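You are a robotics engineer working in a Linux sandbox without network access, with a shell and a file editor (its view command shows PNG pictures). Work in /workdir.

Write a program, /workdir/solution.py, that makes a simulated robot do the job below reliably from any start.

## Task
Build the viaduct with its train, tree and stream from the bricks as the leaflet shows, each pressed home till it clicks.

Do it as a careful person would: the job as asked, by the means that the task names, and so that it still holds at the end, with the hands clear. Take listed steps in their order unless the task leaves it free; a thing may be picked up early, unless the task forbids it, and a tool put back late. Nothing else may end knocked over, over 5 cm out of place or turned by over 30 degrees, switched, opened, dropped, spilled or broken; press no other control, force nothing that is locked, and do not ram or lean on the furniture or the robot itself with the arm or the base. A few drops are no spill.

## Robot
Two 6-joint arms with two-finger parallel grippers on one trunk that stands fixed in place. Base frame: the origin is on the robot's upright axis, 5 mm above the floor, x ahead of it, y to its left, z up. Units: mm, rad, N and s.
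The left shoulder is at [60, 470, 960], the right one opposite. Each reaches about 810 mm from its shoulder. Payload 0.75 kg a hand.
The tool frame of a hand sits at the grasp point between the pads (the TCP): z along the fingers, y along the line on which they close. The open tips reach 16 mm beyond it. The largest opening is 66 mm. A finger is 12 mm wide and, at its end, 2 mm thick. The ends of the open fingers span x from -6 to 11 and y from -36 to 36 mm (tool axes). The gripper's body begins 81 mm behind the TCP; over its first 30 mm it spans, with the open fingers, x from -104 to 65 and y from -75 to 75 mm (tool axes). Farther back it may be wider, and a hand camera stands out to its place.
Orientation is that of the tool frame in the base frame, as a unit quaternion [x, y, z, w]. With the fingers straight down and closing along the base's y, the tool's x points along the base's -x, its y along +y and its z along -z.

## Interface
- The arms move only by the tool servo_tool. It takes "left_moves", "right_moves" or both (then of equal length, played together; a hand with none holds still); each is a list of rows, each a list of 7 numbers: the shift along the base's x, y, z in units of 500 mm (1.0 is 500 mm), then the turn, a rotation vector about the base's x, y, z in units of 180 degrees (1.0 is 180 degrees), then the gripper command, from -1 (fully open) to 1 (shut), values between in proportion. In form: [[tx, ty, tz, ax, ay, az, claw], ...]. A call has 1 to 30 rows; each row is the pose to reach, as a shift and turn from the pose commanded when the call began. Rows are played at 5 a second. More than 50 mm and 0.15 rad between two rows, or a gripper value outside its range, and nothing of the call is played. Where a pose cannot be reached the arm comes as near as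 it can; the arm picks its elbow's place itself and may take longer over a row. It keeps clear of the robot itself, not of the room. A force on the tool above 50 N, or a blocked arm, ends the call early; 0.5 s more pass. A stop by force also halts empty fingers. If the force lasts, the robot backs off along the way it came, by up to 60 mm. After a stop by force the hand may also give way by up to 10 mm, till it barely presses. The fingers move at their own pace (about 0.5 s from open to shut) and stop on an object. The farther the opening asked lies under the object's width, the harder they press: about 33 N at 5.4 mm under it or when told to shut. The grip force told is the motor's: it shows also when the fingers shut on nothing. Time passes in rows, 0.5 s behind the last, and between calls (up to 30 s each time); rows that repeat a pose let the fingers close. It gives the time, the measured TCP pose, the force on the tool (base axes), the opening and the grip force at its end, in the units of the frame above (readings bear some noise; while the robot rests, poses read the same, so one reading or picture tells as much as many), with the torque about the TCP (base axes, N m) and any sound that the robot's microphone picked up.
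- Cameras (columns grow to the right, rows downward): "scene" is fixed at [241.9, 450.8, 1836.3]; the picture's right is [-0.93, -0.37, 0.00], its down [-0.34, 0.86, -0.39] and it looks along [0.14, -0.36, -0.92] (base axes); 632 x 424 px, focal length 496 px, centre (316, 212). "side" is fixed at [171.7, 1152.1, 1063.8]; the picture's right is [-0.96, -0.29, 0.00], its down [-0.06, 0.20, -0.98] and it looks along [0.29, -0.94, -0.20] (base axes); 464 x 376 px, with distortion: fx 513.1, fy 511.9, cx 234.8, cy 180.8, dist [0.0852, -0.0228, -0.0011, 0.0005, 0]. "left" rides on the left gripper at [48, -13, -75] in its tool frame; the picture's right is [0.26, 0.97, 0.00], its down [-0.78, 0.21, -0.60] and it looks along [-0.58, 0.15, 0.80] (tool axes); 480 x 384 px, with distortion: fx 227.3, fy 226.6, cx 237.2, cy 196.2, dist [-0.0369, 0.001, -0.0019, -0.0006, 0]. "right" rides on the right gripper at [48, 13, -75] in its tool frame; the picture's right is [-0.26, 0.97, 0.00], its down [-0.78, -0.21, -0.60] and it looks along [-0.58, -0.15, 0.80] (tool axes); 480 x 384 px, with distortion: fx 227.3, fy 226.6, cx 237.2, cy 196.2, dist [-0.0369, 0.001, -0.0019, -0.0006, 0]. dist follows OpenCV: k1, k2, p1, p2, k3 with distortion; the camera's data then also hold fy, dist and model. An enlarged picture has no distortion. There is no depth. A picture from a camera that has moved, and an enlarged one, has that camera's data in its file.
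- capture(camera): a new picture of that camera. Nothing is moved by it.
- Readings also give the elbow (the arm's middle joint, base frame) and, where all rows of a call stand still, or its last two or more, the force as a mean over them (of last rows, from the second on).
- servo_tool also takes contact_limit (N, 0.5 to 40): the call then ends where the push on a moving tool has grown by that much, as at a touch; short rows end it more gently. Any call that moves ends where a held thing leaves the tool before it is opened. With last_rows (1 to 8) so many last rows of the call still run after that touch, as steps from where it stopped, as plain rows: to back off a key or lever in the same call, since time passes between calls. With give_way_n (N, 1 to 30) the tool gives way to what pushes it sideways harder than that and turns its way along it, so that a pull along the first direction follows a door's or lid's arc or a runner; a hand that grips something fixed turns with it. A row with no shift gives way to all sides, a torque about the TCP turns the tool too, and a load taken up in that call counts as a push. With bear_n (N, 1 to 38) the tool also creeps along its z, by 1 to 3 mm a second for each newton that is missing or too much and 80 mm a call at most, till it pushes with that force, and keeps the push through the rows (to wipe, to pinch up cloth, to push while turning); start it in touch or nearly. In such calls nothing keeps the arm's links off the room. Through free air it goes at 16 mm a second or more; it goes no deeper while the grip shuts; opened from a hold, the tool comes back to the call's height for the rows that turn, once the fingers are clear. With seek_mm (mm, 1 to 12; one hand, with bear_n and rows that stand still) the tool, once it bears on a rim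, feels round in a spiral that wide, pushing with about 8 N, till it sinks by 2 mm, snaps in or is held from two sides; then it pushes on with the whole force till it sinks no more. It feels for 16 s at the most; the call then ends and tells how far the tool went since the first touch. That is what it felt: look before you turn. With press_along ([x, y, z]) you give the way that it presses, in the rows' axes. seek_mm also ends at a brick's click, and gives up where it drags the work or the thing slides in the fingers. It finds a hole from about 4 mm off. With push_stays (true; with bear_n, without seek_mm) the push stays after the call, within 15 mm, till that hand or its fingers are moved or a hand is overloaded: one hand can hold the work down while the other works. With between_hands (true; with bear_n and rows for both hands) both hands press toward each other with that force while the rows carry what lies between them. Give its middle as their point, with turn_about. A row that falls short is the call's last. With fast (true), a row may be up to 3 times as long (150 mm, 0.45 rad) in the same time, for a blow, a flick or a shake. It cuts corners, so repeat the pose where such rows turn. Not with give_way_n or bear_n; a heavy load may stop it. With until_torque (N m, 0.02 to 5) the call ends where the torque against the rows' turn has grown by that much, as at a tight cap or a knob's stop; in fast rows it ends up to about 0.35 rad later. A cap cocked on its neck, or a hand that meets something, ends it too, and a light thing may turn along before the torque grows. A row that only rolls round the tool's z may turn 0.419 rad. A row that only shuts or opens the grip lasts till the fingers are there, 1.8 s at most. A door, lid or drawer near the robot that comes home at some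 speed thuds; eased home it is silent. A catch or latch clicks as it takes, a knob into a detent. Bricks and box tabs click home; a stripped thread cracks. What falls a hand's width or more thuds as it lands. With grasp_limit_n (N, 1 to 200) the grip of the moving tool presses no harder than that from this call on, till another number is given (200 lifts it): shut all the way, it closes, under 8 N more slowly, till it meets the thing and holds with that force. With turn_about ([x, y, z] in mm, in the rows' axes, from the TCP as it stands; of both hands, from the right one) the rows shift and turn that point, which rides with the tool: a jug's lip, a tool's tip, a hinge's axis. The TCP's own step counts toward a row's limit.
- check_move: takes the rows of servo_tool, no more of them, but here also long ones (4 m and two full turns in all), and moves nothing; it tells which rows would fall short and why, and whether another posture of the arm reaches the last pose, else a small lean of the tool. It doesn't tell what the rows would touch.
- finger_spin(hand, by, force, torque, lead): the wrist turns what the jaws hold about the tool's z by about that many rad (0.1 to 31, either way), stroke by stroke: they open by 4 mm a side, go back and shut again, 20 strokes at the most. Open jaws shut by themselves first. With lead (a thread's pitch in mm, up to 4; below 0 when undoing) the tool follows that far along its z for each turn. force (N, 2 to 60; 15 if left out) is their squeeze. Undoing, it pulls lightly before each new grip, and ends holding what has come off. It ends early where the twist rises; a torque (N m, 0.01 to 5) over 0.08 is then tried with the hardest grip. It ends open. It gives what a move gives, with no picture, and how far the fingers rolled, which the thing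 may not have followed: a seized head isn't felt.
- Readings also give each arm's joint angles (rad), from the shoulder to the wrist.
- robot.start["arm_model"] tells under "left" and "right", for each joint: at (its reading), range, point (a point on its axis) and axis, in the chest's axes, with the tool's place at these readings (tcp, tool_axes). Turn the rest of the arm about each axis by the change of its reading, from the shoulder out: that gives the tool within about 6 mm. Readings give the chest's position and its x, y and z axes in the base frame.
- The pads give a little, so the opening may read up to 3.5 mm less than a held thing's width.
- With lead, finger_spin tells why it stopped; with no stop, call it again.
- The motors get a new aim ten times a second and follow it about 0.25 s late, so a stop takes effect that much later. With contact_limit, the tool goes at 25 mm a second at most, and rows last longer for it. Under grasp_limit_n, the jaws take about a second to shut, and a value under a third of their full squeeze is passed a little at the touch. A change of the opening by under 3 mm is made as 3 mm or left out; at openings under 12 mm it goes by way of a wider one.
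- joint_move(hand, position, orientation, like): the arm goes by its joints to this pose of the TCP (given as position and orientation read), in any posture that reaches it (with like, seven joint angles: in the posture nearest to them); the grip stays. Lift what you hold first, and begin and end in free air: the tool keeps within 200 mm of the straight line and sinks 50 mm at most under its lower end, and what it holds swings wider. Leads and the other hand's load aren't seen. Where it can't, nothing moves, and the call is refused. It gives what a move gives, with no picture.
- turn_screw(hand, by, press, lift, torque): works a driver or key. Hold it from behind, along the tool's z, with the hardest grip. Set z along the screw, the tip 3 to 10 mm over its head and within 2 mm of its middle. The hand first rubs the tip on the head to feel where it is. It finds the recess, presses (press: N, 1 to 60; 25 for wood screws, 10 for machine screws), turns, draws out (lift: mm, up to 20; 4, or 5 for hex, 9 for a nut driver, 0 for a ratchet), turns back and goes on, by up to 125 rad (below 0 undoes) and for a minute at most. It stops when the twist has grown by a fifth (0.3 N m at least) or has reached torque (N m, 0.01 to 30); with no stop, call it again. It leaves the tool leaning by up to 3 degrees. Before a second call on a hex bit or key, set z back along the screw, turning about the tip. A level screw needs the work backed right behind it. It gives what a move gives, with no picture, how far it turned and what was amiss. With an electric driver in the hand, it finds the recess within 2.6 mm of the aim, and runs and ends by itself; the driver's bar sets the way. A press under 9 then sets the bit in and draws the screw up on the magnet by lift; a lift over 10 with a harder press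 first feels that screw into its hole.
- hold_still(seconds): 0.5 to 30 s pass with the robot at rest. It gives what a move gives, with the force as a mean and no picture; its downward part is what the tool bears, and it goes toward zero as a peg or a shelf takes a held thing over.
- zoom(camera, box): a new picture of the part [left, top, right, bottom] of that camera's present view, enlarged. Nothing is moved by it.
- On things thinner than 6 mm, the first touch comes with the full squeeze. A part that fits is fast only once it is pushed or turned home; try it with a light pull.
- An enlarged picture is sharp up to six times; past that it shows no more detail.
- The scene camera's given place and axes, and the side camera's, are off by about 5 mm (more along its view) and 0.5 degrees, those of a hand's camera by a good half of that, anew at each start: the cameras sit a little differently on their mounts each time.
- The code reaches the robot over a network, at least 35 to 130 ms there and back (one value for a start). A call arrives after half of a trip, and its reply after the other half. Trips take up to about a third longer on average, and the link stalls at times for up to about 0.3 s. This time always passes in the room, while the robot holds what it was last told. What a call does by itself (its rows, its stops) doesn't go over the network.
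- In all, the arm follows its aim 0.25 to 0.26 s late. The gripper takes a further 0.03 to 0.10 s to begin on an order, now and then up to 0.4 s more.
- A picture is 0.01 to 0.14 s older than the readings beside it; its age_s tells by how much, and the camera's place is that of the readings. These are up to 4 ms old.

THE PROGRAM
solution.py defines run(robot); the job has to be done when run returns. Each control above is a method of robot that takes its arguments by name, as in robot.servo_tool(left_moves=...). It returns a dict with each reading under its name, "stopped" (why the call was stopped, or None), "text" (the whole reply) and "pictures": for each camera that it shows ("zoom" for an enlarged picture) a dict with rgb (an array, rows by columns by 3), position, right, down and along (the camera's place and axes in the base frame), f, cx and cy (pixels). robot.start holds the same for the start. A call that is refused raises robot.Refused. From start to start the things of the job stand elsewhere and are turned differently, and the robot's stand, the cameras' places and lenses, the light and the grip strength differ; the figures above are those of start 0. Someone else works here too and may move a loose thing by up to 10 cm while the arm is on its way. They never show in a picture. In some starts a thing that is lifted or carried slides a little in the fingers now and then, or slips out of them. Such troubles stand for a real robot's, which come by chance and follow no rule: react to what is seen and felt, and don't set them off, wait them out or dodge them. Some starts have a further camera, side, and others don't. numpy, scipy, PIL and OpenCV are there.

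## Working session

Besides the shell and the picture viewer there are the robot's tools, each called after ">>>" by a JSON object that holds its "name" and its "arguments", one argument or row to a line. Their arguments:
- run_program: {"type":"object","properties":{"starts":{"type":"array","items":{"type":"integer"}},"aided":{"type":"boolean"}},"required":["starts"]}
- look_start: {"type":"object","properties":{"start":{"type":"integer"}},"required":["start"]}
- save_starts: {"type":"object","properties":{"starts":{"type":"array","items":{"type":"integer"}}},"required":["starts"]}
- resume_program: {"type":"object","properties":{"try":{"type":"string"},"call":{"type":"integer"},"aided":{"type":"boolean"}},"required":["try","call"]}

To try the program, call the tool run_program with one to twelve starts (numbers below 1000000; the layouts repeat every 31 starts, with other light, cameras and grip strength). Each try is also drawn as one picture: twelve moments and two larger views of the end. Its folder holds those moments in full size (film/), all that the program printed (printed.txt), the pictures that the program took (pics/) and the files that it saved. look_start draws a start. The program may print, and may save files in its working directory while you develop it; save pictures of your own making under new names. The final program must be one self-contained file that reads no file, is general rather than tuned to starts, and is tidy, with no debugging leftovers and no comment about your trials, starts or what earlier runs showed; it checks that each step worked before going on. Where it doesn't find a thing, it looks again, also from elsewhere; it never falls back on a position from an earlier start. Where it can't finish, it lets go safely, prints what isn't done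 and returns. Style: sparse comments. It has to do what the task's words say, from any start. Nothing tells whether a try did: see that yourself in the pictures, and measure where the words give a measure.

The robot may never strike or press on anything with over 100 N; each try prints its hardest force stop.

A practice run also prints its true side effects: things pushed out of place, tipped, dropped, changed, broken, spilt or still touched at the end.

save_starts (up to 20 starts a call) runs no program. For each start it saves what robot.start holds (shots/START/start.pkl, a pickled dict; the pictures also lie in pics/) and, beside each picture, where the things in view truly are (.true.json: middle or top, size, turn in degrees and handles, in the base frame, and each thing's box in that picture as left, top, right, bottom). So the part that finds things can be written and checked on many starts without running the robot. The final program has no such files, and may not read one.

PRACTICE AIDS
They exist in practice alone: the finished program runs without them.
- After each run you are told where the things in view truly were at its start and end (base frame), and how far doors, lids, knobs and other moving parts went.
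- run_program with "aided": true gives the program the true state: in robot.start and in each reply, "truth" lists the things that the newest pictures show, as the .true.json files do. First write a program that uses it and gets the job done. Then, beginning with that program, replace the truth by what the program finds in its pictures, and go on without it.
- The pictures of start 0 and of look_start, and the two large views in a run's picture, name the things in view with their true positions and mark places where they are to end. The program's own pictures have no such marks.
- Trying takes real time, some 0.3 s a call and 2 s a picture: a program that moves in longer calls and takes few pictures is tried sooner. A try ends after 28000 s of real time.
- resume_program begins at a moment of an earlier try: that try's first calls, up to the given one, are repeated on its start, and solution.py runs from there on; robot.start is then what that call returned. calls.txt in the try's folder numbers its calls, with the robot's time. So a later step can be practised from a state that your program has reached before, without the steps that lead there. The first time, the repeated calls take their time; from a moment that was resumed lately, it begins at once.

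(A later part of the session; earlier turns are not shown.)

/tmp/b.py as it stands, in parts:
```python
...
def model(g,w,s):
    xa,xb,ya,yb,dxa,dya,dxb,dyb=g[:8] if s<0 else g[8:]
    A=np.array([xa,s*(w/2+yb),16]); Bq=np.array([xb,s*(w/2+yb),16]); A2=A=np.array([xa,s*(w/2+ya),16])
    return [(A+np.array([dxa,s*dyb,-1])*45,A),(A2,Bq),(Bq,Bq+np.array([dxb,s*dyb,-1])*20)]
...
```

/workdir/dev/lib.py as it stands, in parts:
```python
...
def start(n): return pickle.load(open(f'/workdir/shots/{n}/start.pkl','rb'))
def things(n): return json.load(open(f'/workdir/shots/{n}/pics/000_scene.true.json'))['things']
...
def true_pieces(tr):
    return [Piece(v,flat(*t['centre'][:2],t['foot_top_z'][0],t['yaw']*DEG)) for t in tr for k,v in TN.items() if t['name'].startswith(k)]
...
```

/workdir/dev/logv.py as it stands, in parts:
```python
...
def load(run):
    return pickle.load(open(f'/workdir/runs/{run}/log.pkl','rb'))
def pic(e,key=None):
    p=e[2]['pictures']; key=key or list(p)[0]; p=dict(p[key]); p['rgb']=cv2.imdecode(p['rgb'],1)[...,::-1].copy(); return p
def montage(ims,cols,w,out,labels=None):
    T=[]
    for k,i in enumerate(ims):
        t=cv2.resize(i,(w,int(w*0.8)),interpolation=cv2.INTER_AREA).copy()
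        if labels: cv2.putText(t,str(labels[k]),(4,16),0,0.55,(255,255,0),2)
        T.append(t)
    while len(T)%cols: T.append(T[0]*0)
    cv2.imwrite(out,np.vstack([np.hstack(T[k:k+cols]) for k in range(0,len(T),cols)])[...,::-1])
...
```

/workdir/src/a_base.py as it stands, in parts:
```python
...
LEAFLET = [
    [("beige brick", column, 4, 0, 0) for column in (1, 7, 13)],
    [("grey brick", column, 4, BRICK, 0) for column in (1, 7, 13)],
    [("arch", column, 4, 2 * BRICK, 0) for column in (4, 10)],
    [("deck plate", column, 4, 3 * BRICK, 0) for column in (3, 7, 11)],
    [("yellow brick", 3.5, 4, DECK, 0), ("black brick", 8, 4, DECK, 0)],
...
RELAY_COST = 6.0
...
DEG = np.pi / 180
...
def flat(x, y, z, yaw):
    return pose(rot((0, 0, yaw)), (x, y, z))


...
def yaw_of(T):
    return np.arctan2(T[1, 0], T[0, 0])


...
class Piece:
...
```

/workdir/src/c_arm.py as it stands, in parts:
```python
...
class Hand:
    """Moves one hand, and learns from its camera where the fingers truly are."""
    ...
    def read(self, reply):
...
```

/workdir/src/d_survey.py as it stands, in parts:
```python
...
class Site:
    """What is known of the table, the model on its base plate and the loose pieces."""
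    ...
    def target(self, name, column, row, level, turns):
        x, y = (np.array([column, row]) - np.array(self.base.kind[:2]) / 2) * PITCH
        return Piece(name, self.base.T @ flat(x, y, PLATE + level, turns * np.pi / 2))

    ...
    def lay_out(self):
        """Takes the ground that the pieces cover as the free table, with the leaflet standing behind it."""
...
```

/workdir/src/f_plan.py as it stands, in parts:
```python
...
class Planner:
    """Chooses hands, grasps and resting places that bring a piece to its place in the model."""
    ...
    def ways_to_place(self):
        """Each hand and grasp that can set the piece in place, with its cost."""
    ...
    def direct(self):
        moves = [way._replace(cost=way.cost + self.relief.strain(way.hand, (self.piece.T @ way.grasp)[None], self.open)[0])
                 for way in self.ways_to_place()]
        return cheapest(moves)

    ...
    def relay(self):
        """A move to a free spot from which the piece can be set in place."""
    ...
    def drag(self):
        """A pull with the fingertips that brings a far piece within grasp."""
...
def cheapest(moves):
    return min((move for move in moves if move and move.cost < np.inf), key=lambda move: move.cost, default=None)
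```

```bash
cd /workdir && cat src/f_plan.py dev/lib.py dev/spy.py dev/replay.py dev/logv.py dev/t_survey.py dev/crops.py
```

```text
# ---------------------------------------------------------------- planning

Move = namedtuple("Move", "cost hand piece grasp end")


def hand_points(opening, lowest=0):
    """Points on the fingers, gripper, camera and wrist in the tip frame."""
    fingers = [grid((-5.5 - 0.36 * back, 0, 5.5 + 0.2 * back), np.array([-1, 1]) * (opening / 2 + 2 + 0.48 * back), [-back])
               for back in (0, 9, 18, 30, 48, 72) if back >= lowest]
    return np.vstack(fingers + [grid(np.linspace(-107, 62, 7), np.linspace(-75, 75, 6), [-97]),
                                grid((35, 70), (-28, 0, 28), [-80]), grid((-115, 62), (-60, 60), [-170]),
                                grid((-50, 50), (-50, 50), [-230])])


def piece_points(piece, margin=0.0):
    a, b = piece.half + margin
    return grid(np.linspace(-a, a, int(a / 10) + 2), np.linspace(-b, b, int(b / 10) + 2), [0])


def grasps(piece, leans, at=0.0):
    """Tip poses, in the piece's frame, that hold it across its width."""
    count = 8 if piece.kind.shape == "round" else len(piece.turns) + (piece.kind.shape == "slope")
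    height = 9.0 if piece.height == BRICK else 2.0
    return np.array([grip(2 * np.pi * k / count, lean * DEG, (at, 0, height + 4 * abs(np.sin(lean * DEG))))
                     for k in range(count) for lean in leans])


class Relief:
    """The heights of what stands on and round the table, widened by a narrow and by a wide margin."""

    LOW, CELL, SHAPE = np.array([-200, -900]), 2.0, (900, 600)

    def __init__(self, pieces, table, back):
        self.table = table
        y, x = np.mgrid[:self.SHAPE[0], :self.SHAPE[1]] * self.CELL + self.LOW[::-1, None, None]
        self.maps = []
        for margin in (4, 14):
            leaflet = np.clip((back[0] * x + back[1] * y - back[2] + margin) * LEAFLET_SLOPE, 0, LEAFLET_HEIGHT)
            heights = np.where(x < TRUNK_FRONT + margin, TRUNK_TOP + margin, table + leaflet).astype(np.float32)
            for piece in sorted(pieces, key=lambda p: p.T[2, 3] + p.top):
                corners = carry(piece.T, piece_points(piece, margin))[:, :2]
                cells = cv2.convexHull(((corners - self.LOW) / self.CELL).round().astype(np.int32))
                cv2.fillConvexPoly(heights, cells, piece.T[2, 3] + piece.top + margin / 2)
            self.maps.append(heights)

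    def gap(self, poses, points, wide=False):
        """How far the lowest of the points is above the relief, at each pose."""
        x, y, z = np.moveaxis(poses[..., :3, :3] @ points.T + poses[..., :3, 3:], -2, 0)
        i = np.clip((x - self.LOW[0]) / self.CELL + 0.5, 0, self.SHAPE[1] - 1).astype(int)
        j = np.clip((y - self.LOW[1]) / self.CELL + 0.5, 0, self.SHAPE[0] - 1).astype(int)
        return (z - self.maps[wide][j, i]).min(-1)

    def strain(self, hand, tips, points):
        """How awkward the tip poses are for a hand; infinite where it cannot take them."""
        tools = tips @ inv(hand.tip()) @ hand.arm.tool(hand.q)
        q = hand.arm.angles(np.stack([tools, shift(z=HOVER) @ tools]))
        room = np.minimum(hand.arm.room(q), 1.8 - np.abs(q[..., 3])).min(0)
        cost, able = np.full(room.shape, np.inf), room > 0.04
        tips, lean = tips[able], np.arccos(np.clip(-tips[able][:, 2, 2], -1, 1))
        cost[able] = ((lean / (20 * DEG)) ** 2 + 0.1 / room[able] + np.clip(-self.gap(tips, points, True) / 10, 0, 2)
                      + np.where(self.gap(tips, points) < 0, np.inf, 0))
        return cost


class Planner:
    """Chooses hands, grasps and resting places that bring a piece to its place in the model."""

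    def __init__(self, site, hands, piece, target):
        self.site, self.hands, self.piece, self.target = site, hands, piece, target
        self.relief, self.open = site.relief(without=piece), hand_points(PICK_OPENING)
        self.turns = np.array([flat(0, 0, 0, k * np.pi / 2) for k in piece.turns])

    def ways_to_place(self):
        """Each hand and grasp that can set the piece in place, with its cost."""
        base = self.site.base
        options = grasps(self.piece, (-12, 0, 10, 20, 28), self.site.joints(self.target)[:, 0].mean())
        for hand in self.hands:
            tips = self.target.T @ options
            eyes = carry(inv(base.T), (tips @ hand.mount)[:, :3, 3])
            costs = (1.5 * self.relief.strain(hand, tips, hand_points(RELEASE_OPENING, lowest=9))
                     + np.clip((np.abs(eyes[:, :2]) - base.half + 10).max(1) / 15, 0, 2))
            for cost, grasp in zip(costs[costs < np.inf], options[costs < np.inf]):
                for turn in self.turns:
                    yield Move(cost, hand, self.piece, turn @ grasp, self.target.T @ inv(turn))

    def ways_to_lift(self, T):
        options = grasps(self.piece, (-25, -12, 0, 12, 24, 34, 42), self.piece.studs[:, 0].mean() / 2)
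        for hand in self.hands:
            costs = self.relief.strain(hand, T @ options, self.open)
            for cost, grasp in zip(costs[costs < np.inf], options[costs < np.inf]):
                yield Move(cost, hand, self.piece, grasp, None)

    def direct(self):
        moves = [way._replace(cost=way.cost + self.relief.strain(way.hand, (self.piece.T @ way.grasp)[None], self.open)[0])
                 for way in self.ways_to_place()]
        return cheapest(moves)

    def free_spots(self):
        spots = np.array([flat(x, y, self.site.table, 0) for x, y in self.site.spots])
        turns = np.array([flat(0, 0, 0, yaw * DEG) for yaw in range(0, 360, 30)])
        spots = (spots[:, None] @ turns).reshape(-1, 4, 4)
        return spots[self.relief.gap(spots, piece_points(self.piece, 2), True) > -1]

    def relay(self):
        """A move to a free spot from which the piece can be set in place."""
        spots, lifts, places = self.free_spots(), list(self.ways_to_lift(self.piece.T)), list(self.ways_to_place())
        if not (len(spots) and lifts and places):
            return None
        inward, onward = (np.array([way.cost + self.relief.strain(way.hand, spots @ way.grasp, self.open)
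                                    for way in ways]) for ways in (lifts, places))
        costs = inward / 2 + onward.min(0) + norm((spots - self.piece.T)[:, :3, 3]) / 1000
        lift, spot = np.unravel_index(costs.argmin(), costs.shape)
        return cheapest([lifts[lift]._replace(cost=costs.min() + RELAY_COST, end=spots[spot])])

    def drag(self):
        """A pull with the fingertips that brings a far piece within grasp."""
        piece, moves = self.piece, []
        for hand in self.hands:
            x, y = (hand.arm.shoulder - piece.T[:3, 3])[:2]
            home = np.arctan2(y, x)
            touches = np.array([grip(home + side * DEG, lean * DEG,
                                     carry(piece.T, piece.studs.mean(0)) + (0, 0, 5 * np.sin(lean * DEG) - STUD))
                                for side in (-20, 0, 20) for lean in range(0, 51, 5)])
            costs = self.relief.strain(hand, touches, hand_points(0))
            for side, length in grid(range(-90, 91, 15), range(30, 151, 15)) if costs.min() < np.inf else ():
                pull = length * np.array([np.cos(home + side * DEG), np.sin(home + side * DEG)])
                path = np.array([shift(*pull * part) for part in np.linspace(0.1, 1, 10)])
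                lift = cheapest(self.ways_to_lift(path[-1] @ piece.T))
                if lift and norm(self.site.spots - piece.T[:2, 3] - pull).min() < 20:
                    touch = touches[costs.argmin()]
                    cost = (lift.cost + length / 50 + 20 * np.mean(self.relief.gap(path @ piece.T, piece_points(piece)) < -1)
                            + self.relief.strain(hand, path @ touch, hand_points(0)).max())
                    moves.append(Move(cost, hand, piece, inv(piece.T) @ touch, path[-1] @ piece.T))
        return cheapest(moves)


def cheapest(moves):
    return min((move for move in moves if move and move.cost < np.inf), key=lambda move: move.cost, default=None)


import sys,pickle,json,glob; sys.path.insert(0,'/workdir/dev')
for f in sorted(glob.glob('/workdir/src/*.py')): exec(compile(open(f).read(),f,'exec'))
np.set_printoptions(suppress=True,precision=2,linewidth=200)
def start(n): return pickle.load(open(f'/workdir/shots/{n}/start.pkl','rb'))
def things(n): return json.load(open(f'/workdir/shots/{n}/pics/000_scene.true.json'))['things']
TN={'green base':'base plate','beige two-by-two':'beige brick','grey two-by-two':'grey brick','beige two-by-six':'arch','dark grey':'deck plate','black':'black brick','yellow':'yellow brick','red two-by-two brick':'red brick','red two-by-two sloped':'red slope'}
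def true_pieces(tr):
    return [Piece(v,flat(*t['centre'][:2],t['foot_top_z'][0],t['yaw']*DEG)) for t in tr for k,v in TN.items() if t['name'].startswith(k)]
def fmt(s): return np.r_[s[:3],s[3:]/DEG]
import pickle, time
np.set_printoptions(suppress=True, linewidth=200, precision=2)
class Spy:
    def __init__(s, robot):
        s.robot = robot; s.start = robot.start; s.Refused = robot.Refused; s.log = [('start', {}, s.pack(robot.start), 0)]
    def pack(s, r):
        r = dict(r); r['pictures'] = {k: {**p, 'rgb': cv2.imencode('.jpg', p['rgb'][..., ::-1], [cv2.IMWRITE_JPEG_QUALITY, 95, cv2.IMWRITE_JPEG_SAMPLING_FACTOR, cv2.IMWRITE_JPEG_SAMPLING_FACTOR_444])[1]} for k, p in r.get('pictures', {}).items()}
        return r
    def __getattr__(s, name):
        def call(**kw):
            t = time.time(); r = getattr(s.robot, name)(**kw); s.log.append((name, kw, s.pack(r), time.time() - t)); return r
        return call
    def save(s): pickle.dump(s.log, open('log.pkl', 'wb'))
    def peek(s, P, k=6, cam='side'):
        v = View(s.start['pictures'][cam]); u = v.pixels(carry(inv(v.T), np.array(P, float))); h = v.size / k / 2
        try: return s.zoom(camera=cam, box=[int(a) for a in np.r_[u - h, u + h]])
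        except s.Refused as e: print('peek', e)
import sys; sys.path.insert(0,'/workdir/dev')
from logv import *
class Done(Exception): pass
def unpack(r):
    r=dict(r); r['pictures']={k:{**p,'rgb':cv2.imdecode(p['rgb'],1)[...,::-1].copy()} for k,p in r.get('pictures',{}).items()}; return r
class Replay:
    class Refused(Exception): pass
    def __init__(s,log,stop=None):
        s.full=log; s.start=unpack(log[0][2]); s.k=0; s.stop=stop or len(log)-1
    def __getattr__(s,name):
        def call(**kw):
            if s.k>=s.stop: raise Done()
            s.k+=1; e=s.full[s.k]
            if e[0]!=name: raise Done(f'diverged at {s.k}: {e[0]} vs {name}')
            return unpack(e[2])
        return call
import pickle, sys, cv2, numpy as np
def load(run):
    return pickle.load(open(f'/workdir/runs/{run}/log.pkl','rb'))
def pic(e,key=None):
    p=e[2]['pictures']; key=key or list(p)[0]; p=dict(p[key]); p['rgb']=cv2.imdecode(p['rgb'],1)[...,::-1].copy(); return p
def montage(ims,cols,w,out,labels=None):
    T=[]
    for k,i in enumerate(ims):
        t=cv2.resize(i,(w,int(w*0.8)),interpolation=cv2.INTER_AREA).copy()
        if labels: cv2.putText(t,str(labels[k]),(4,16),0,0.55,(255,255,0),2)
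        T.append(t)
    while len(T)%cols: T.append(T[0]*0)
    cv2.imwrite(out,np.vstack([np.hstack(T[k:k+cols]) for k in range(0,len(T),cols)])[...,::-1])
if __name__=='__main__':
    L=load(sys.argv[1]); cols=int(sys.argv[2]); w=int(sys.argv[3]); ks=[int(a) for a in sys.argv[4:]]
    montage([pic(L[k])['rgb'] for k in ks],cols,w,'/workdir/pics/m.png',ks)
exec(open('/workdir/dev/lib.py').read())
from replay import *
import time
for run in sys.argv[1:]:
    L=load(run); k=[i for i,e in enumerate(L) if e[0]=='capture'][0]; r=Replay(L); r.k=k-1
    s=Site(760-BRICK); t=time.time(); s.survey(r); s.lay_out(); T=true_pieces(things(int(run.split('start')[1])%31))
    print(run,'tiles',r.k-k,'t %.1f'%(time.time()-t),'table %.1f'%s.table,T[0].T[2,3],'found',len(s.loose),s.back)
    off=(s.base.T-T[0].T)[:2,3]; E=[]
    for t in T[1:]:
        c=[p for p in s.loose if p.name==t.name and norm((p.T-t.T)[:2,3]-off)<12]
        if not c: print('  MISSING',t.name); continue
        per=360/len(t.turns); E.append((norm((c[0].T-t.T)[:2,3]-off),((yaw_of(c[0].T)-yaw_of(t.T))/DEG+per/2)%per-per/2))
    print('  off',off,'max err',np.abs(E[:-1]).max(0),'slope',np.array(E[-1]))
    ov=View(unpack(L[k][2])['pictures']['scene']); print('  ',{p.name[:5]:tuple(int(a) for a in np.exp(colour_of(ov,p))-15) for p in s.loose+[s.base]})
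    for side in ('left','right'):
        ks=[i for i,e in enumerate(L) if e[0]=='zoom' and e[1]['camera']==side]
        h=Hand(r,side); h.read(L[ks[0]-1][2]); h.mount,q=locate_fingers(View(pic(L[ks[0]])),h.mount,h.opening); o=[]
        for j in ks[1:3]:
            v=View(pic(L[j])); mask_fingers(v,h.mount,h.opening); t0=h.tip()
            try: sight_all(h,v,s.model+s.loose,s.table); o.append(fmt(untwist(inv(t0)@h.tip())).round(1))
            except Trouble as e: o.append(str(e))
        print('  ',side,round(q,2),*o)
exec(open('/workdir/dev/lib.py').read())
from replay import *
rows=[]
for run in sys.argv[1:]:
    L=load(run); k=[i for i,e in enumerate(L) if e[0]=='capture'][0]; r=Replay(L); r.k=k
    ov=View(pic(L[k])); V=scene_tiles(r,ov,760); C=[c for c in clusters_of(*gather_rings(V,760),ov.T[:3,3],.07) if len(c.cells)<9]
    ims=[]
    for c in sorted(C,key=lambda c:-c.strengths.mean())[:20]:
        P=c.points.mean(0); v=min(V,key=lambda v:np.abs(v.pixels(carry(inv(v.T),P))/v.size-.5).max())
        im=cv2.getRectSubPix(v.rgb,(120,120),tuple(v.pixels(carry(inv(v.T),P)))); cv2.putText(im,'%d %.2f'%(len(c.cells),c.strengths.mean()),(2,12),0,.45,(0,255,255),1); ims.append(im)
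    print(len(C)); ims+=[ims[0]*0]*(20-len(ims)); rows+=[np.hstack(ims[:10]),np.hstack(ims[10:])]
cv2.imwrite('/workdir/pics/m.png',np.vstack(rows)[...,::-1])
```

```bash
cd /workdir && cat dev/e8.py dev/e7.py; cat dev/e3lib.py | head -150
```

```text
def park(h):
    s=np.sign(h.arm.shoulder[1]); q=h.angles(grip(s*np.pi/2,0,(50,s*250,1010)))
    T=h.tip(); T[2,3]=max(T[2,3],980)
    h.swing(h.angles(T),q)
def dab(h,T,zs,away=0):
    path=[h.angles(shift(z=z)@T) for z in zs]
    d=np.sign(path[0]-path[-1]+1e-3*np.array([1,0,0,1,0,1]))
    path[0]=path[0]+d*away*np.array([.5,0,1,1,1,1])*.01; path[1]=path[1]+d*away*np.array([.5,0,1,1,1,1])*.004
    q=h.q; h.q=path[-1]; h.follow(path); return path[-1]
def run(robot):
  robot=Spy(robot); rec=[]
  try:
    H=[Hand(robot,s) for s in ('left','right')]
    for h in H: h.take_command(); park(h)
    ov=View(robot.capture(camera='scene')['pictures']['scene']); tr=robot.start['truth']
    tiles=scene_tiles(robot,ov,760)
    P=np.array([t['centre'] for t in tr if 'brick' in t['name'] or 'plate' in t['name']]); z=tr[0]['foot_top_z'][0]
    g=cv2.cvtColor(ov.rgb,cv2.COLOR_RGB2GRAY).astype(np.float32); e=cv2.GaussianBlur(np.abs(g-cv2.GaussianBlur(g,(0,0),1.5))*(ov.rgb.min(2)/255.),(0,0),35)
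    j,i=np.unravel_index(e.argmax(),e.shape)
    for d in ((-45,-30),(45,-30),(-45,30),(45,30)): robot.zoom(camera='scene',box=ov.box(np.array([i,j])+np.array(d)*1.6,4.2))
    for h in H:
        d=norm(P[:,:2]-h.arm.shoulder[:2]); c=P[d.argsort()[:4]].mean(0); u=h.arm.shoulder[:2]-c[:2]; u/=norm(u)
        head=np.arctan2(u[1],u[0]); at=c[:2]+u*max(40,norm(c[:2]-h.arm.shoulder[:2])-540)
        h.swing(h.angles(grip(head,0,(*at,z+170))))
        h.picture([100,60,380,284]); h.picture([0,0,480,384]); h.picture([70,0,410,272])
        if h.side=='left':
          rng=np.random.default_rng(int(P[0,0]))
          for V in rng.permutation(5):
            a=head+np.pi+rng.uniform(-.2,.2); r=rng.uniform(380,540); lean=rng.choice([0,0,.3])
            T=grip(head+rng.uniform(-1,1),lean,(*(h.arm.shoulder[:2]+r*np.array([np.cos(a),np.sin(a)])),z+170))
            T[0,3]=min(T[0,3],470)
            h.swing(h.angles(shift(z=40)@T),h.angles(T)); rec.append((V,-1,untwist(shift(*-T[:3,3])@h.tip()@inv(T)@shift(*T[:3,3])),h.angles(T)-h.q))
            for n in range(8):
                q=dab(h,T,[(6,2.5,0),(6,2.5,0),(6,0),(6,4,2,.7,0),(6,2.5,0)][V],V==4)
                e=untwist(shift(*-T[:3,3])@h.tip()@inv(T)@shift(*T[:3,3])); rec.append((V,n,e,q-h.q))
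                if V==1:
                    dz=np.array([.15,.15,.3,.006,.006,.004]); h.trim-=.6*np.linalg.solve(h.arm.jacobian(h.q,T[:3,3]),e-np.clip(e,-dz,dz))
                else: h.trim+=.5*(q-h.q)
        park(h)
    pickle.dump((rec,[h.friction for h in H]),open('rec.pkl','wb'))
  finally: robot.save()
def restore(robot,n):
    L=pickle.load(open('/workdir/runs/006_start3/log.pkl','rb'))
    def unpack(r):
        r=dict(r); r['pictures']={k:{**p,'rgb':cv2.imdecode(p['rgb'],1)[...,::-1].copy()} for k,p in r.get('pictures',{}).items()}; return r
    class R:
        start=unpack(L[0][2]); log=[]
        def zoom(s,**k): return s.cur
    r=R(); h=Hand(r,'left'); tr=r.start['truth']
    base=Piece('base plate',flat(*tr[0]['centre'][:2],tr[0]['foot_top_z'][0],tr[0]['yaw']*DEG))
    for e in L[1:n+1]:
        if e[0]=='servo_tool':
            row=np.array(e[1]['left_moves'][-1]); h.command=pose(rot(row[3:6]*np.pi)@h.command[:3,:3],h.command[:3,3]+row[:3]*500); h.claw=row[6]
    h.read(L[3][2]); r.cur=unpack(L[4][2]); h.mount,q=locate_fingers(h.picture(0),h.mount,h.opening)
    r.cur=unpack(L[5][2]); look(h,base,(0,),25,.3)
    h.read(L[20][2]); r.cur=unpack(L[21][2]); look(h,base,(0,))
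    h.read(L[24][2]); r.cur=unpack(L[25][2]); look(h,base,(0,))
    h.robot=robot; h.read(robot.start); h.play=np.array([2,12.5,6,4.5,2,3])*1e-3
    return h,base

def run(robot):
  robot=Spy(robot); import io,contextlib
  try:
    h,base=restore(robot,29); target=shift(0,16,PLATE)@flat(0,0,0,np.pi)
    p=Piece('beige brick',shift(z=5)@base.T@target); st={'hold':inv(h.tip())@p.T}
    def rel():
        with contextlib.redirect_stdout(io.StringIO()):
            p.T=h.tip()@st['hold']; v,M=look(h,base,others=[p],free=3); st['hold']=held(h,v,p,st['hold'])
        return untwist(inv(M@target)@inv(h.mount)@st['hold'])
    e=rel()
    aim=lambda z:h.angles(shift(z=z)@base.T@target@inv(st['hold']))
    h.swing(aim(30)); start=h.arm.angles(h.command); leads=[]; u=np.array([1,-1,1,1,-1,1.])
    for s in (1,-1):
        h.send([start+s*u*.03*t for t in (-.3,.3,.7,.9,.97,1)]); leads.append(h.arm.angles(h.command)-h.q)
    m=(leads[0]+leads[1])/2; k=np.abs(leads[0]-leads[1])/2; print('m',m*1e3,'k',k*1e3)
    J=h.arm.jacobian(h.q,(h.arm.tool(h.q)@shift(*TIP_IN_TOOL))[:3,3]); Jw=(base.T@target)[:3,:3].T@J[:3]
    up=np.sign(aim(10)-aim(4))*[0,1,1,0,1,0]; print(up,(aim(10)-aim(4))*1e3)
    h.send([aim(15)+m]); b=np.zeros(6)
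    for n in range(22):
        z=8 if n<3 else 3
        qt=aim(z)
        h.send([aim(z+6)+m+b+up*k,aim(z+2.5)+m+b-up*k,qt+m+b-up*k]); dt=robot.log[-1][3]
        e=rel(); err=aim(e[2])-h.q
        print(n,'REL',fmt(e),'err',(err*1e3).round(1),h.force,h.reply.get('heard'),round(dt,1))
        b+=.5*err
        if n>12 and np.abs(e[:2]).max()<.45: break
    c0=h.arm.angles(h.command)
    for F in (2,4,7,10,13,16,20,24):
        h.send([c0-J[2]*F/230e3]); dt=robot.log[-1][3]
        print('press',F,fmt(rel()),h.force,h.reply['stopped'],h.reply.get('heard'),round(dt,1))
        if h.reply.get('heard'): break
    h.send([h.q+m]); print(h.force,robot.log[-1][3],fmt(rel()))
    h.open_to(44); print(h.force,robot.log[-1][3]); 
  finally: robot.save()
def look(h,piece,box=(90,0,390,240),search=7,free=1.5,others=()):
    v=h.picture(list(box)); mask_fingers(v,h.mount,h.opening)
    M,H=h.expect(piece.T); Q=spread(free,free,0.01,1e-4,1e-4,free*0.015); S=H@h.doubt@H.T+Q+spread(.1,.1,.1,.001,.001,.001)
    six=np.zeros(6); eye=h.camera()[:3,3]
    for it in range(2):
        Mk=M@twist(six)
        R,st=v.rings(Mk,piece.top,-piece.half-search-8,piece.half+search+8)
        studs=piece.studs
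        for o in others: studs=studs[~o.hides(eye,carry(piece.T,rims(studs))).any(1)]
        tree=cKDTree(R[:,:2]); sh=grid(*[np.arange(-search,search+.1)]*2)
        d,k=tree.query(studs[:,:2]+sh[:,None]); b=(np.exp(-(d/2.5)**2)*st[k]).sum(1).argmax(); ok=d[b]<4
        marks=stud_marks(studs[ok],v.pixels(carry(Mk,R[k[b][ok]])))
        six,C=fit_pose(v,M,marks,S,six); search=2
    h.learn(H,S,six,C); d=Q@np.linalg.solve(S,six); piece.T=piece.T@flat(d[0],d[1],0,d[5])
    print(len(h.robot.log)-1,'look',piece.name,ok.sum(),'res %.3f'%np.median(np.abs(misfit(v,M@twist(six),marks))),fmt(six),'moved',fmt(d))
    return v,M@twist(six)
def fmt(s): return np.r_[s[:3],s[3:]/DEG]
def held(h,v,piece,G):
    M=inv(h.mount)@G; six=np.zeros(6); S=spread(2,1,2,.03,.06,.03)
    R,st=v.rings(M,piece.top,-piece.half-8,piece.half+8); d,k=cKDTree(R).query(piece.studs); ok=d<5
    marks=stud_marks(piece.studs[ok],v.pixels(carry(M,R[k[ok]]))); six,C=fit_pose(v,M,marks,S); s0=six
    P,D=piece.edges(inv(M)[:3,3]); vis=v.shows(carry(M@twist(six),P))
    for s in piece.studs: vis&=~blocked(inv(M)[:3,3],P,s-(5,5,STUD),s+(5,5,.3))
    for reach in (1.2,.6):
        em=edge_marks(v,M@twist(six),P[vis],D[vis],reach); six,C=fit_pose(v,M,np.r_[marks,em],S,six,(4,2,1.5))
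    print('  held',ok.sum(),fmt(s0),fmt(six),'res',np.median(np.abs(misfit(v,M@twist(six),marks))).round(3),np.median(np.abs(misfit(v,M@twist(six),em))).round(3),len(em))
    return G@twist(six)
def settle(h,T,n=4,tol=.35):
    q=h.angles(T)
    for k in range(n):
        h.swing(q); e=(h.tip()-T)[:3,3]
        print('   settle',e,(h.q-q)*1000,h.force)
        if norm(e)<tol: break
```

View /workdir/start0/pics/000_scene.png

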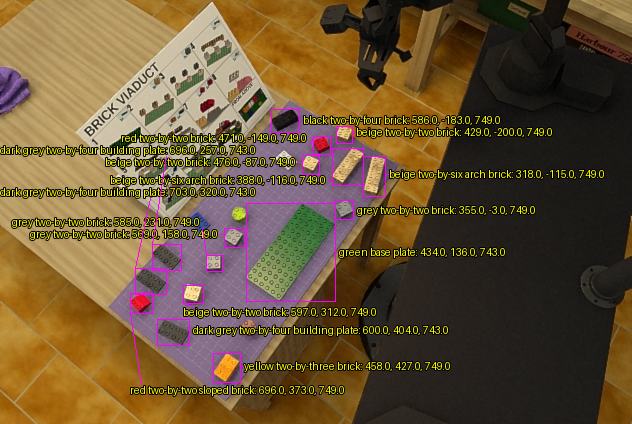

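```bash
cd /workdir && python3 -c "
import sys; sys.path.insert(0,'dev')
from logv import *
ims=[];lab=[]
for run in ('013_start9','013_start13','013_start15','013_start26'):
    L=load(run); ks=[i for i,e in enumerate(L) if e[0]=='zoom' and e[1]['camera']=='scene'][-4:]
    for k in ks: ims.append(pic(L[k])['rgb']); lab.append(run[9:]+':'+str(k))
montage(ims,4,400,'pics/m.png',lab)
print(ims[0].shape)
"
```

```text
(424, 632, 3)
```

View /workdir/pics/m.png

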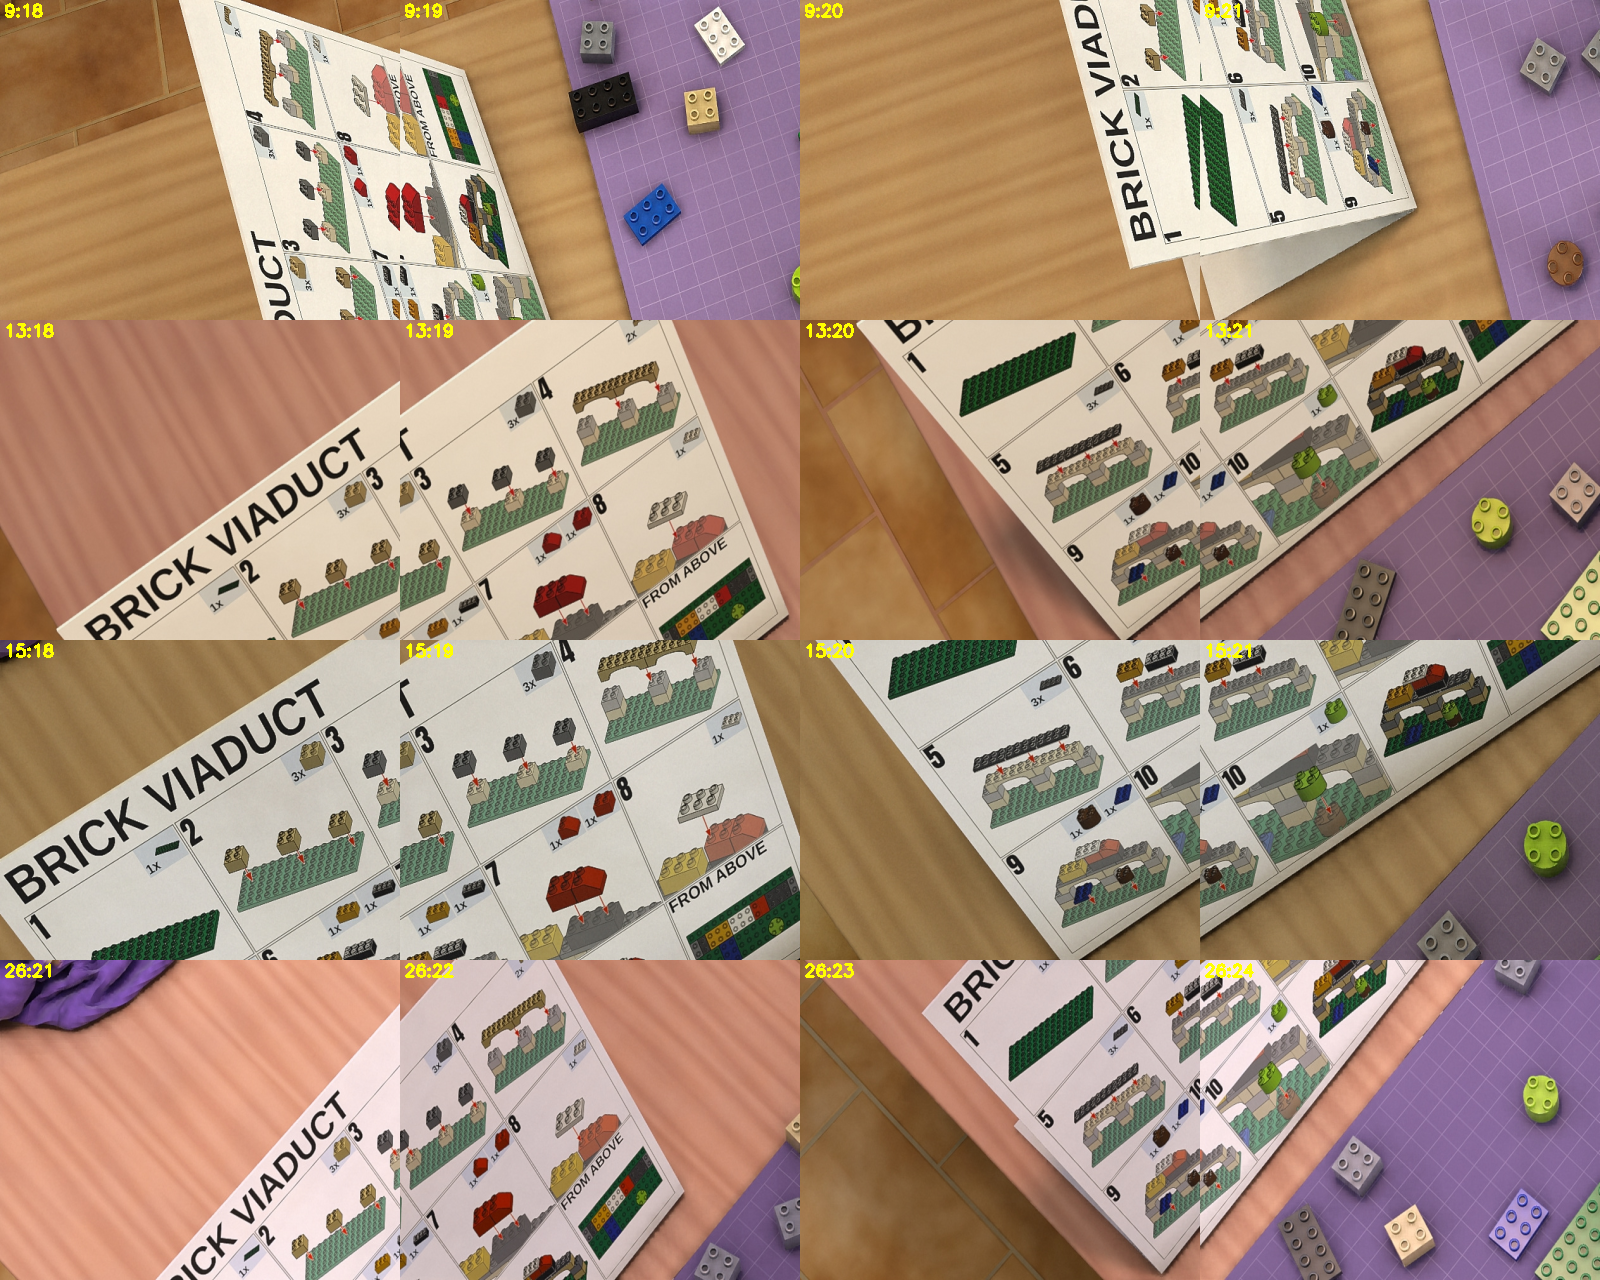

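```bash
cd /workdir && cat > dev/t_plan.py <<'EOF'
exec(open('/workdir/dev/lib.py').read())
import time
class R: pass
for n in ([int(a) for a in sys.argv[1:]] or range(31)):
    r=R(); r.start=start(n); T=true_pieces(things(n))
    H=[Hand(r,s) for s in ('left','right')]
    for flip in (0,1):
        T=true_pieces(things(n))
        s=Site(T[0].T[2,3]); s.base.T=T[0].T
        if (s.base.T[0,1]<0)!=flip: s.base.T=s.base.T@flat(0,0,0,np.pi)
        s.loose=T[1:]; s.lay_out(); out=[]; t=time.time(); worst=0
        for step in LEAFLET:
            for e in step:
                tg=s.target(*e); C=[p for p in s.loose if p.name==e[0]]
                if not C:
                    w=cheapest(Planner(s,H,Piece(e[0],np.eye(4)),tg).ways_to_place()); out.append('(%s%.1f)'%(w.hand.side[0],w.cost) if w else '(XXX)'); s.model.append(tg); continue
                t0=time.time()
                P=[Planner(s,H,p,tg) for p in C]; m=cheapest(p.direct() for p in P); k=''
                if not m or m.cost>RELAY_COST:
                    m2=cheapest(p.relay() for p in P)
                    if m2 and (not m or m2.cost<m.cost): m,k=m2,'R'
                if not m: m,k=cheapest(p.drag() for p in P),'DRAG'
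                worst=max(worst,time.time()-t0)
                out.append('%s%s%.1f'%(k,m.hand.side[0],m.cost) if m else 'NONE'); s.loose.remove(m.piece if m else C[0]); s.model.append(tg)
        print(n,flip,s.base.T[:2,3].round(),round(yaw_of(s.base.T)/DEG),' '.join(out),'t %.0f/%.1f'%(time.time()-t,worst),flush=True)
EOF
python3 -c "
exec(open('/workdir/dev/lib.py').read())
print(things(0)[0])
print({tuple(things(n)[0]['size']) for n in range(31)})
"; timeout 550 python3 dev/t_plan.py 0 1 2 3 4 5
```

```text
{'name': 'green base plate', 'centre': [434.0, 136.0, 743.0], 'size': [224.0, 96.0, 11.0], 'yaw': 77.0, 'tilt': 0, 'foot_top_z': [738.0, 748.0], 'box': [246, 203, 335, 301]}
{(224.0, 96.0, 11.0)}
0 0 [434. 136.] -103 l0.7 Rr8.0 r2.5 l0.7 l0.9 l1.6 l3.5 Rr7.3 l0.7 l6.5 DRAGl4.1 l0.5 Rr8.8 Rr7.3 DRAGl3.5 (l0.4) (l5.4) (l3.9) (l1.6) t 3/0.7
0 1 [434. 136.] 77 l0.8 Rr8.5 Rr8.4 l0.9 l0.9 l1.4 l3.4 Rr7.1 l0.8 l6.5 DRAGl4.1 l0.6 Rr8.7 Rr7.2 DRAGl3.5 (l0.3) (XXX) (l4.5) (l1.9) t 3/0.7
1 0 [414. 139.] -84 l1.5 Rr7.7 r7.2 l0.7 Rr8.4 r7.9 l1.1 Rr8.1 l0.5 l0.6 l1.7 l0.5 DRAGr4.2 Rr7.2 l2.5 (l0.4) (l5.2) (l3.8) (l1.6) t 3/0.6
1 1 [414. 139.] 96 l1.7 Rr7.7 Rr7.8 l1.0 Rr8.3 Rr9.3 l1.2 Rr7.9 l0.6 l0.6 l1.4 l0.7 DRAGr4.2 Rr7.1 l2.4 (l0.3) (l6.4) (l3.9) (l1.7) t 3/0.7
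2 0 [403. 223.] -93 l0.4 l1.2 NONE l0.5 l0.7 l4.1 l0.5 Rr7.5 l0.4 l1.0 l6.8 l1.7 DRAGl5.0 Rl11.7 l2.4 (l0.3) (l6.1) (l4.0) (l1.7) t 2/0.9
2 1 [403. 223.] 87 l0.4 l1.2 NONE l0.5 l0.7 l4.0 l0.5 Rr7.4 l0.5 l1.0 l6.8 l1.7 DRAGl4.7 Rl11.7 l2.3 (l0.2) (l5.1) (l4.2) (l1.6) t 2/0.8
3 0 [369. 164.] -90 l0.5 l0.5 r2.8 l3.3 l6.1 r2.9 l3.8 Rr7.6 l0.4 l0.5 l2.5 l0.5 l2.0 Rr7.1 l2.9 (l0.3) (l5.4) (l3.8) (l0.8) t 2/0.8
3 1 [369. 164.] 90 l0.5 l0.5 Rr7.4 r1.9 l3.3 l6.0 l3.8 Rr7.5 l0.5 l0.5 l2.4 l0.5 l3.3 Rr7.0 l2.8 (l0.2) (l5.2) (l3.9) (l0.8) t 2/0.9
4 0 [395. 102.] -92 l0.6 r7.2 r1.6 l0.6 r6.5 Rr11.6 l3.9 r3.7 l0.5 l0.6 l1.3 l0.5 DRAGr3.1 Rr7.3 Rl11.0 (l0.4) (l5.2) (l3.8) (l1.6) t 3/0.8
4 1 [395. 102.] 88 r0.9 l0.7 Rr7.2 r0.9 l0.7 Rr11.4 r2.0 Rr7.7 l0.7 l0.5 l0.8 l0.7 DRAGr3.1 r6.3 l7.8 (l0.3) (XXX) (l4.0) (l1.7) t 2/0.8
5 0 [402. 131.] -95 l1.6 Rr8.1 r2.0 l0.7 l1.3 r2.4 l7.6 Rr7.2 l0.5 l1.7 l2.6 l0.5 Rr7.2 Rr7.7 l2.4 (l0.4) (l5.2) (l3.8) (l1.6) t 2/0.6
5 1 [402. 131.] 85 r1.7 l1.6 Rr8.1 l0.9 l1.3 Rr8.4 r5.3 DRAGr1.2 l0.6 l1.7 l2.4 l0.6 Rr7.2 Rr7.7 l2.3 (l0.3) (l6.0) (l4.0) (l1.7) t 2/0.6
```

```bash
cd /workdir && sed -i 's/for flip in (0,1):/for flip in (0,):/' dev/t_plan.py && timeout 550 python3 dev/t_plan.py | cut -c1-190
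```

```text
0 0 [434. 136.] -103 l0.7 Rr8.0 r2.5 l0.7 l0.9 l1.6 l3.5 Rr7.3 l0.7 l6.5 DRAGl4.1 l0.5 Rr8.8 Rr7.3 DRAGl3.5 (l0.4) (l5.4) (l3.9) (l1.6) t 2/0.6
1 0 [414. 139.] -84 l1.5 Rr7.7 r7.2 l0.7 Rr8.4 r7.9 l1.1 Rr8.1 l0.5 l0.6 l1.7 l0.5 DRAGr4.2 Rr7.2 l2.5 (l0.4) (l5.2) (l3.8) (l1.6) t 3/0.6
2 0 [403. 223.] -93 l0.4 l1.2 NONE l0.5 l0.7 l4.1 l0.5 Rr7.5 l0.4 l1.0 l6.8 l1.7 DRAGl5.0 Rl11.7 l2.4 (l0.3) (l6.1) (l4.0) (l1.7) t 2/0.7
3 0 [369. 164.] -90 l0.5 l0.5 r2.8 l3.3 l6.1 r2.9 l3.8 Rr7.6 l0.4 l0.5 l2.5 l0.5 l2.0 Rr7.1 l2.9 (l0.3) (l5.4) (l3.8) (l0.8) t 2/0.8
4 0 [395. 102.] -92 l0.6 r7.2 r1.6 l0.6 r6.5 Rr11.6 l3.9 r3.7 l0.5 l0.6 l1.3 l0.5 DRAGr3.1 Rr7.3 Rl11.0 (l0.4) (l5.2) (l3.8) (l1.6) t 3/0.8
5 0 [402. 131.] -95 l1.6 Rr8.1 r2.0 l0.7 l1.3 r2.4 l7.6 Rr7.2 l0.5 l1.7 l2.6 l0.5 Rr7.2 Rr7.7 l2.4 (l0.4) (l5.2) (l3.8) (l1.6) t 2/0.6
6 0 [395. 207.] -108 l0.6 l0.6 Rr7.6 l1.3 l1.8 l5.8 l0.5 l5.0 l0.5 l0.5 l0.5 l0.5 DRAGr2.8 Rr7.0 l2.7 (l0.3) (XXX) (l4.4) (l1.7) t 2/0.8
7 0 [367.  49.] -96 l1.4 r1.8 r0.6 l1.1 l6.6 r8.6 r5.7 r0.9 l0.5 l0.7 l2.2 l0.6 r6.9 r3.3 l2.8 (l0.5) (l5.1) (l3.8) (l2.2) t 2/0.8
8 0 [414. -39.] -103 l1.0 r0.9 r2.6 r5.8 r7.5 Rr11.0 r1.9 r0.6 l2.2 l6.2 Rl13.7 l2.1 r0.8 r1.1 Rl14.4 (r1.0) (l5.1) (r3.8) (r1.6) t 2/0.6
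9 0 [333. 216.] -81 l0.8 l1.1 Rr8.7 l0.5 l0.5 DRAGr6.9 l0.5 l4.9 l0.5 l1.5 l3.0 l0.5 DRAGl4.7 Rr7.1 l9.9 (l0.2) (l7.3) (l3.9) (l3.8) t 3/1.3
10 0 [331. 165.] -122 l0.5 l4.2 r2.8 l0.5 l1.3 r2.8 l2.6 DRAGr2.3 l0.5 l1.9 l3.2 l0.8 Rr6.9 Rr7.0 l2.5 (l0.2) (XXX) (XXX) (XXX) t 2/1.0
11 0 [370. 108.] -91 l0.5 r6.3 r1.2 l1.7 l3.9 l5.8 l1.6 r2.4 l0.4 l0.5 l0.8 l0.5 DRAGr3.9 r8.7 l2.5 (l0.3) (l5.2) (l3.8) (l1.6) t 2/0.6
12 0 [412. 110.] -102 l0.5 Rr10.0 r2.6 l1.0 l3.4 DRAGl7.0 l1.6 r4.9 l0.5 l1.8 l1.3 l0.5 Rr11.5 Rr7.9 Rl12.3 (l0.4) (l5.3) (l3.9) (l1.6) t 2/0.5
13 0 [394.   6.] -173 r4.2 r0.9 l1.2 r4.4 l1.7 r8.3 r2.0 r0.7 l6.5 l3.9 l4.4 l4.2 r1.6 r1.4 l3.3 (r1.2) (l5.1) (l3.9) (l1.6) t 1/0.6
14 0 [455. 150.] -99 l0.6 l1.7 Rr7.7 l1.0 Rr7.3 Rl12.5 l0.5 Rr7.3 l0.6 l2.1 l2.8 l0.6 l2.8 Rr8.8 l2.7 (l0.5) (l5.3) (l3.9) (l1.6) t 2/0.5
15 0 [382. 186.] -180 l0.6 l3.8 Rr8.2 l1.1 l1.1 Rr7.9 l0.5 DRAGr4.7 l0.5 l0.9 DRAGl3.0 l0.7 Rr7.0 l2.3 l8.7 (l0.3) (l5.0) (l4.1) (l1.8) t 2/0.5
16 0 [389. 130.] -92 l0.4 l3.1 r3.0 l1.3 l1.5 r1.9 l3.5 r6.9 l0.5 l1.3 l1.7 l0.6 Rr8.8 Rr8.7 l2.4 (l0.3) (l5.2) (l3.8) (l1.6) t 2/0.6
17 0 [412. 154.] -86 l0.4 l1.8 l6.3 l5.6 Rr8.4 DRAGl5.3 l1.4 DRAGr10.0 l0.4 l0.5 l0.8 l0.5 Rr7.8 l4.8 l2.4 (l0.3) (l5.2) (l3.8) (l1.6) t 2/0.4
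18 0 [336.  59.] -89 l0.5 r1.7 r1.7 l6.3 r1.8 Rl10.7 l2.2 r0.9 l0.4 l0.6 l1.5 l0.5 r1.6 r2.1 l2.6 (l0.4) (l5.0) (l3.8) (l1.8) t 2/1.3
19 0 [359.  62.] -85 l0.4 r2.1 r2.1 l3.7 r2.2 l4.6 l4.6 r8.1 l0.5 l0.6 l2.2 l1.3 r2.1 r3.8 l4.7 (l0.4) (l5.0) (l3.8) (l3.1) t 1/0.1
20 0 [370.  60.] -85 l0.6 r2.6 r1.0 l0.5 r3.5 l3.8 l6.4 r1.6 l0.5 l1.2 l3.6 l0.5 r3.8 r3.7 l2.7 (l0.4) (l5.0) (l3.9) (l1.7) t 1/0.2
21 0 [371.  99.] -103 l1.1 r4.2 r1.0 l2.7 r4.1 l5.9 l3.0 r1.8 l0.5 l1.5 l2.2 l0.5 r5.7 r5.8 l2.4 (l0.4) (l5.3) (l3.8) (l3.8) t 1/0.1
22 0 [348. 182.] -82 l0.5 l6.7 r6.3 l0.5 l0.7 l3.5 l1.4 Rr6.9 l0.4 l0.6 l0.9 l2.3 l0.7 Rr8.6 l5.0 (l0.2) (l5.3) (l3.8) (l3.8) t 3/1.0
23 0 [371.  91.] -89 l0.4 r4.7 r5.7 l0.7 r4.8 l6.3 l2.2 r1.9 l0.5 l0.5 l1.0 l1.3 r4.0 r6.0 l3.2 (l0.4) (l5.1) (l3.8) (l0.8) t 1/0.4
24 0 [418.  10.] -100 l0.7 r1.7 r0.6 l1.7 r1.8 r4.4 r4.4 r0.9 l0.8 l3.1 Rl12.5 l0.9 r1.7 r1.9 l5.8 (r1.7) (l5.0) (r3.9) (r1.7) t 1/0.1
25 0 [346. 220.] -78 l1.3 l1.4 Rr7.7 l0.5 l0.6 l1.9 l1.5 l1.7 l0.4 l0.5 l1.2 l1.1 DRAGr6.0 l0.4 l2.3 (l0.2) (l5.3) (l3.8) (l3.8) t 1/0.4
26 0 [390. 129.] -84 l0.5 Rr9.6 DRAGr8.6 l0.7 Rl11.7 DRAGl8.0 l4.0 Rr7.3 l0.4 l0.5 l1.3 l0.6 Rr7.7 DRAGr3.5 l2.4 (l0.3) (l5.1) (l3.8) (l1.6) t 3/0.5
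27 0 [392.  99.] -101 l0.4 r6.1 Rr9.0 l0.8 l3.4 l3.6 l1.6 r2.1 l0.6 l0.6 DRAGl2.7 l0.5 r5.0 r6.2 l2.5 (l0.4) (l5.3) (l3.8) (l1.6) t 2/0.8
28 0 [360.  62.] -94 l0.6 r2.0 r5.2 l0.7 r2.1 l2.9 r6.0 Rr9.8 l0.5 l0.7 l2.0 l0.7 r1.9 r2.9 l2.5 (l0.4) (l5.1) (l3.8) (l3.8) t 1/0.2
29 0 [387.  40.] -103 l0.5 l0.8 r0.6 l7.3 r1.8 Rl10.8 l4.8 r3.7 l0.6 l0.8 l2.1 l3.6 r1.7 r2.2 l3.9 (l0.8) (l5.1) (l3.8) (l1.7) t 2/0.8
30 0 [365. 285.] -74 l0.7 l1.4 l1.7 l0.6 l0.5 l3.8 l1.9 DRAGl4.7 l0.5 l2.7 l5.5 NONE l1.8 l6.7 l2.3 (l0.2) (l5.7) (l4.0) (l1.7) t 2/1.0
```

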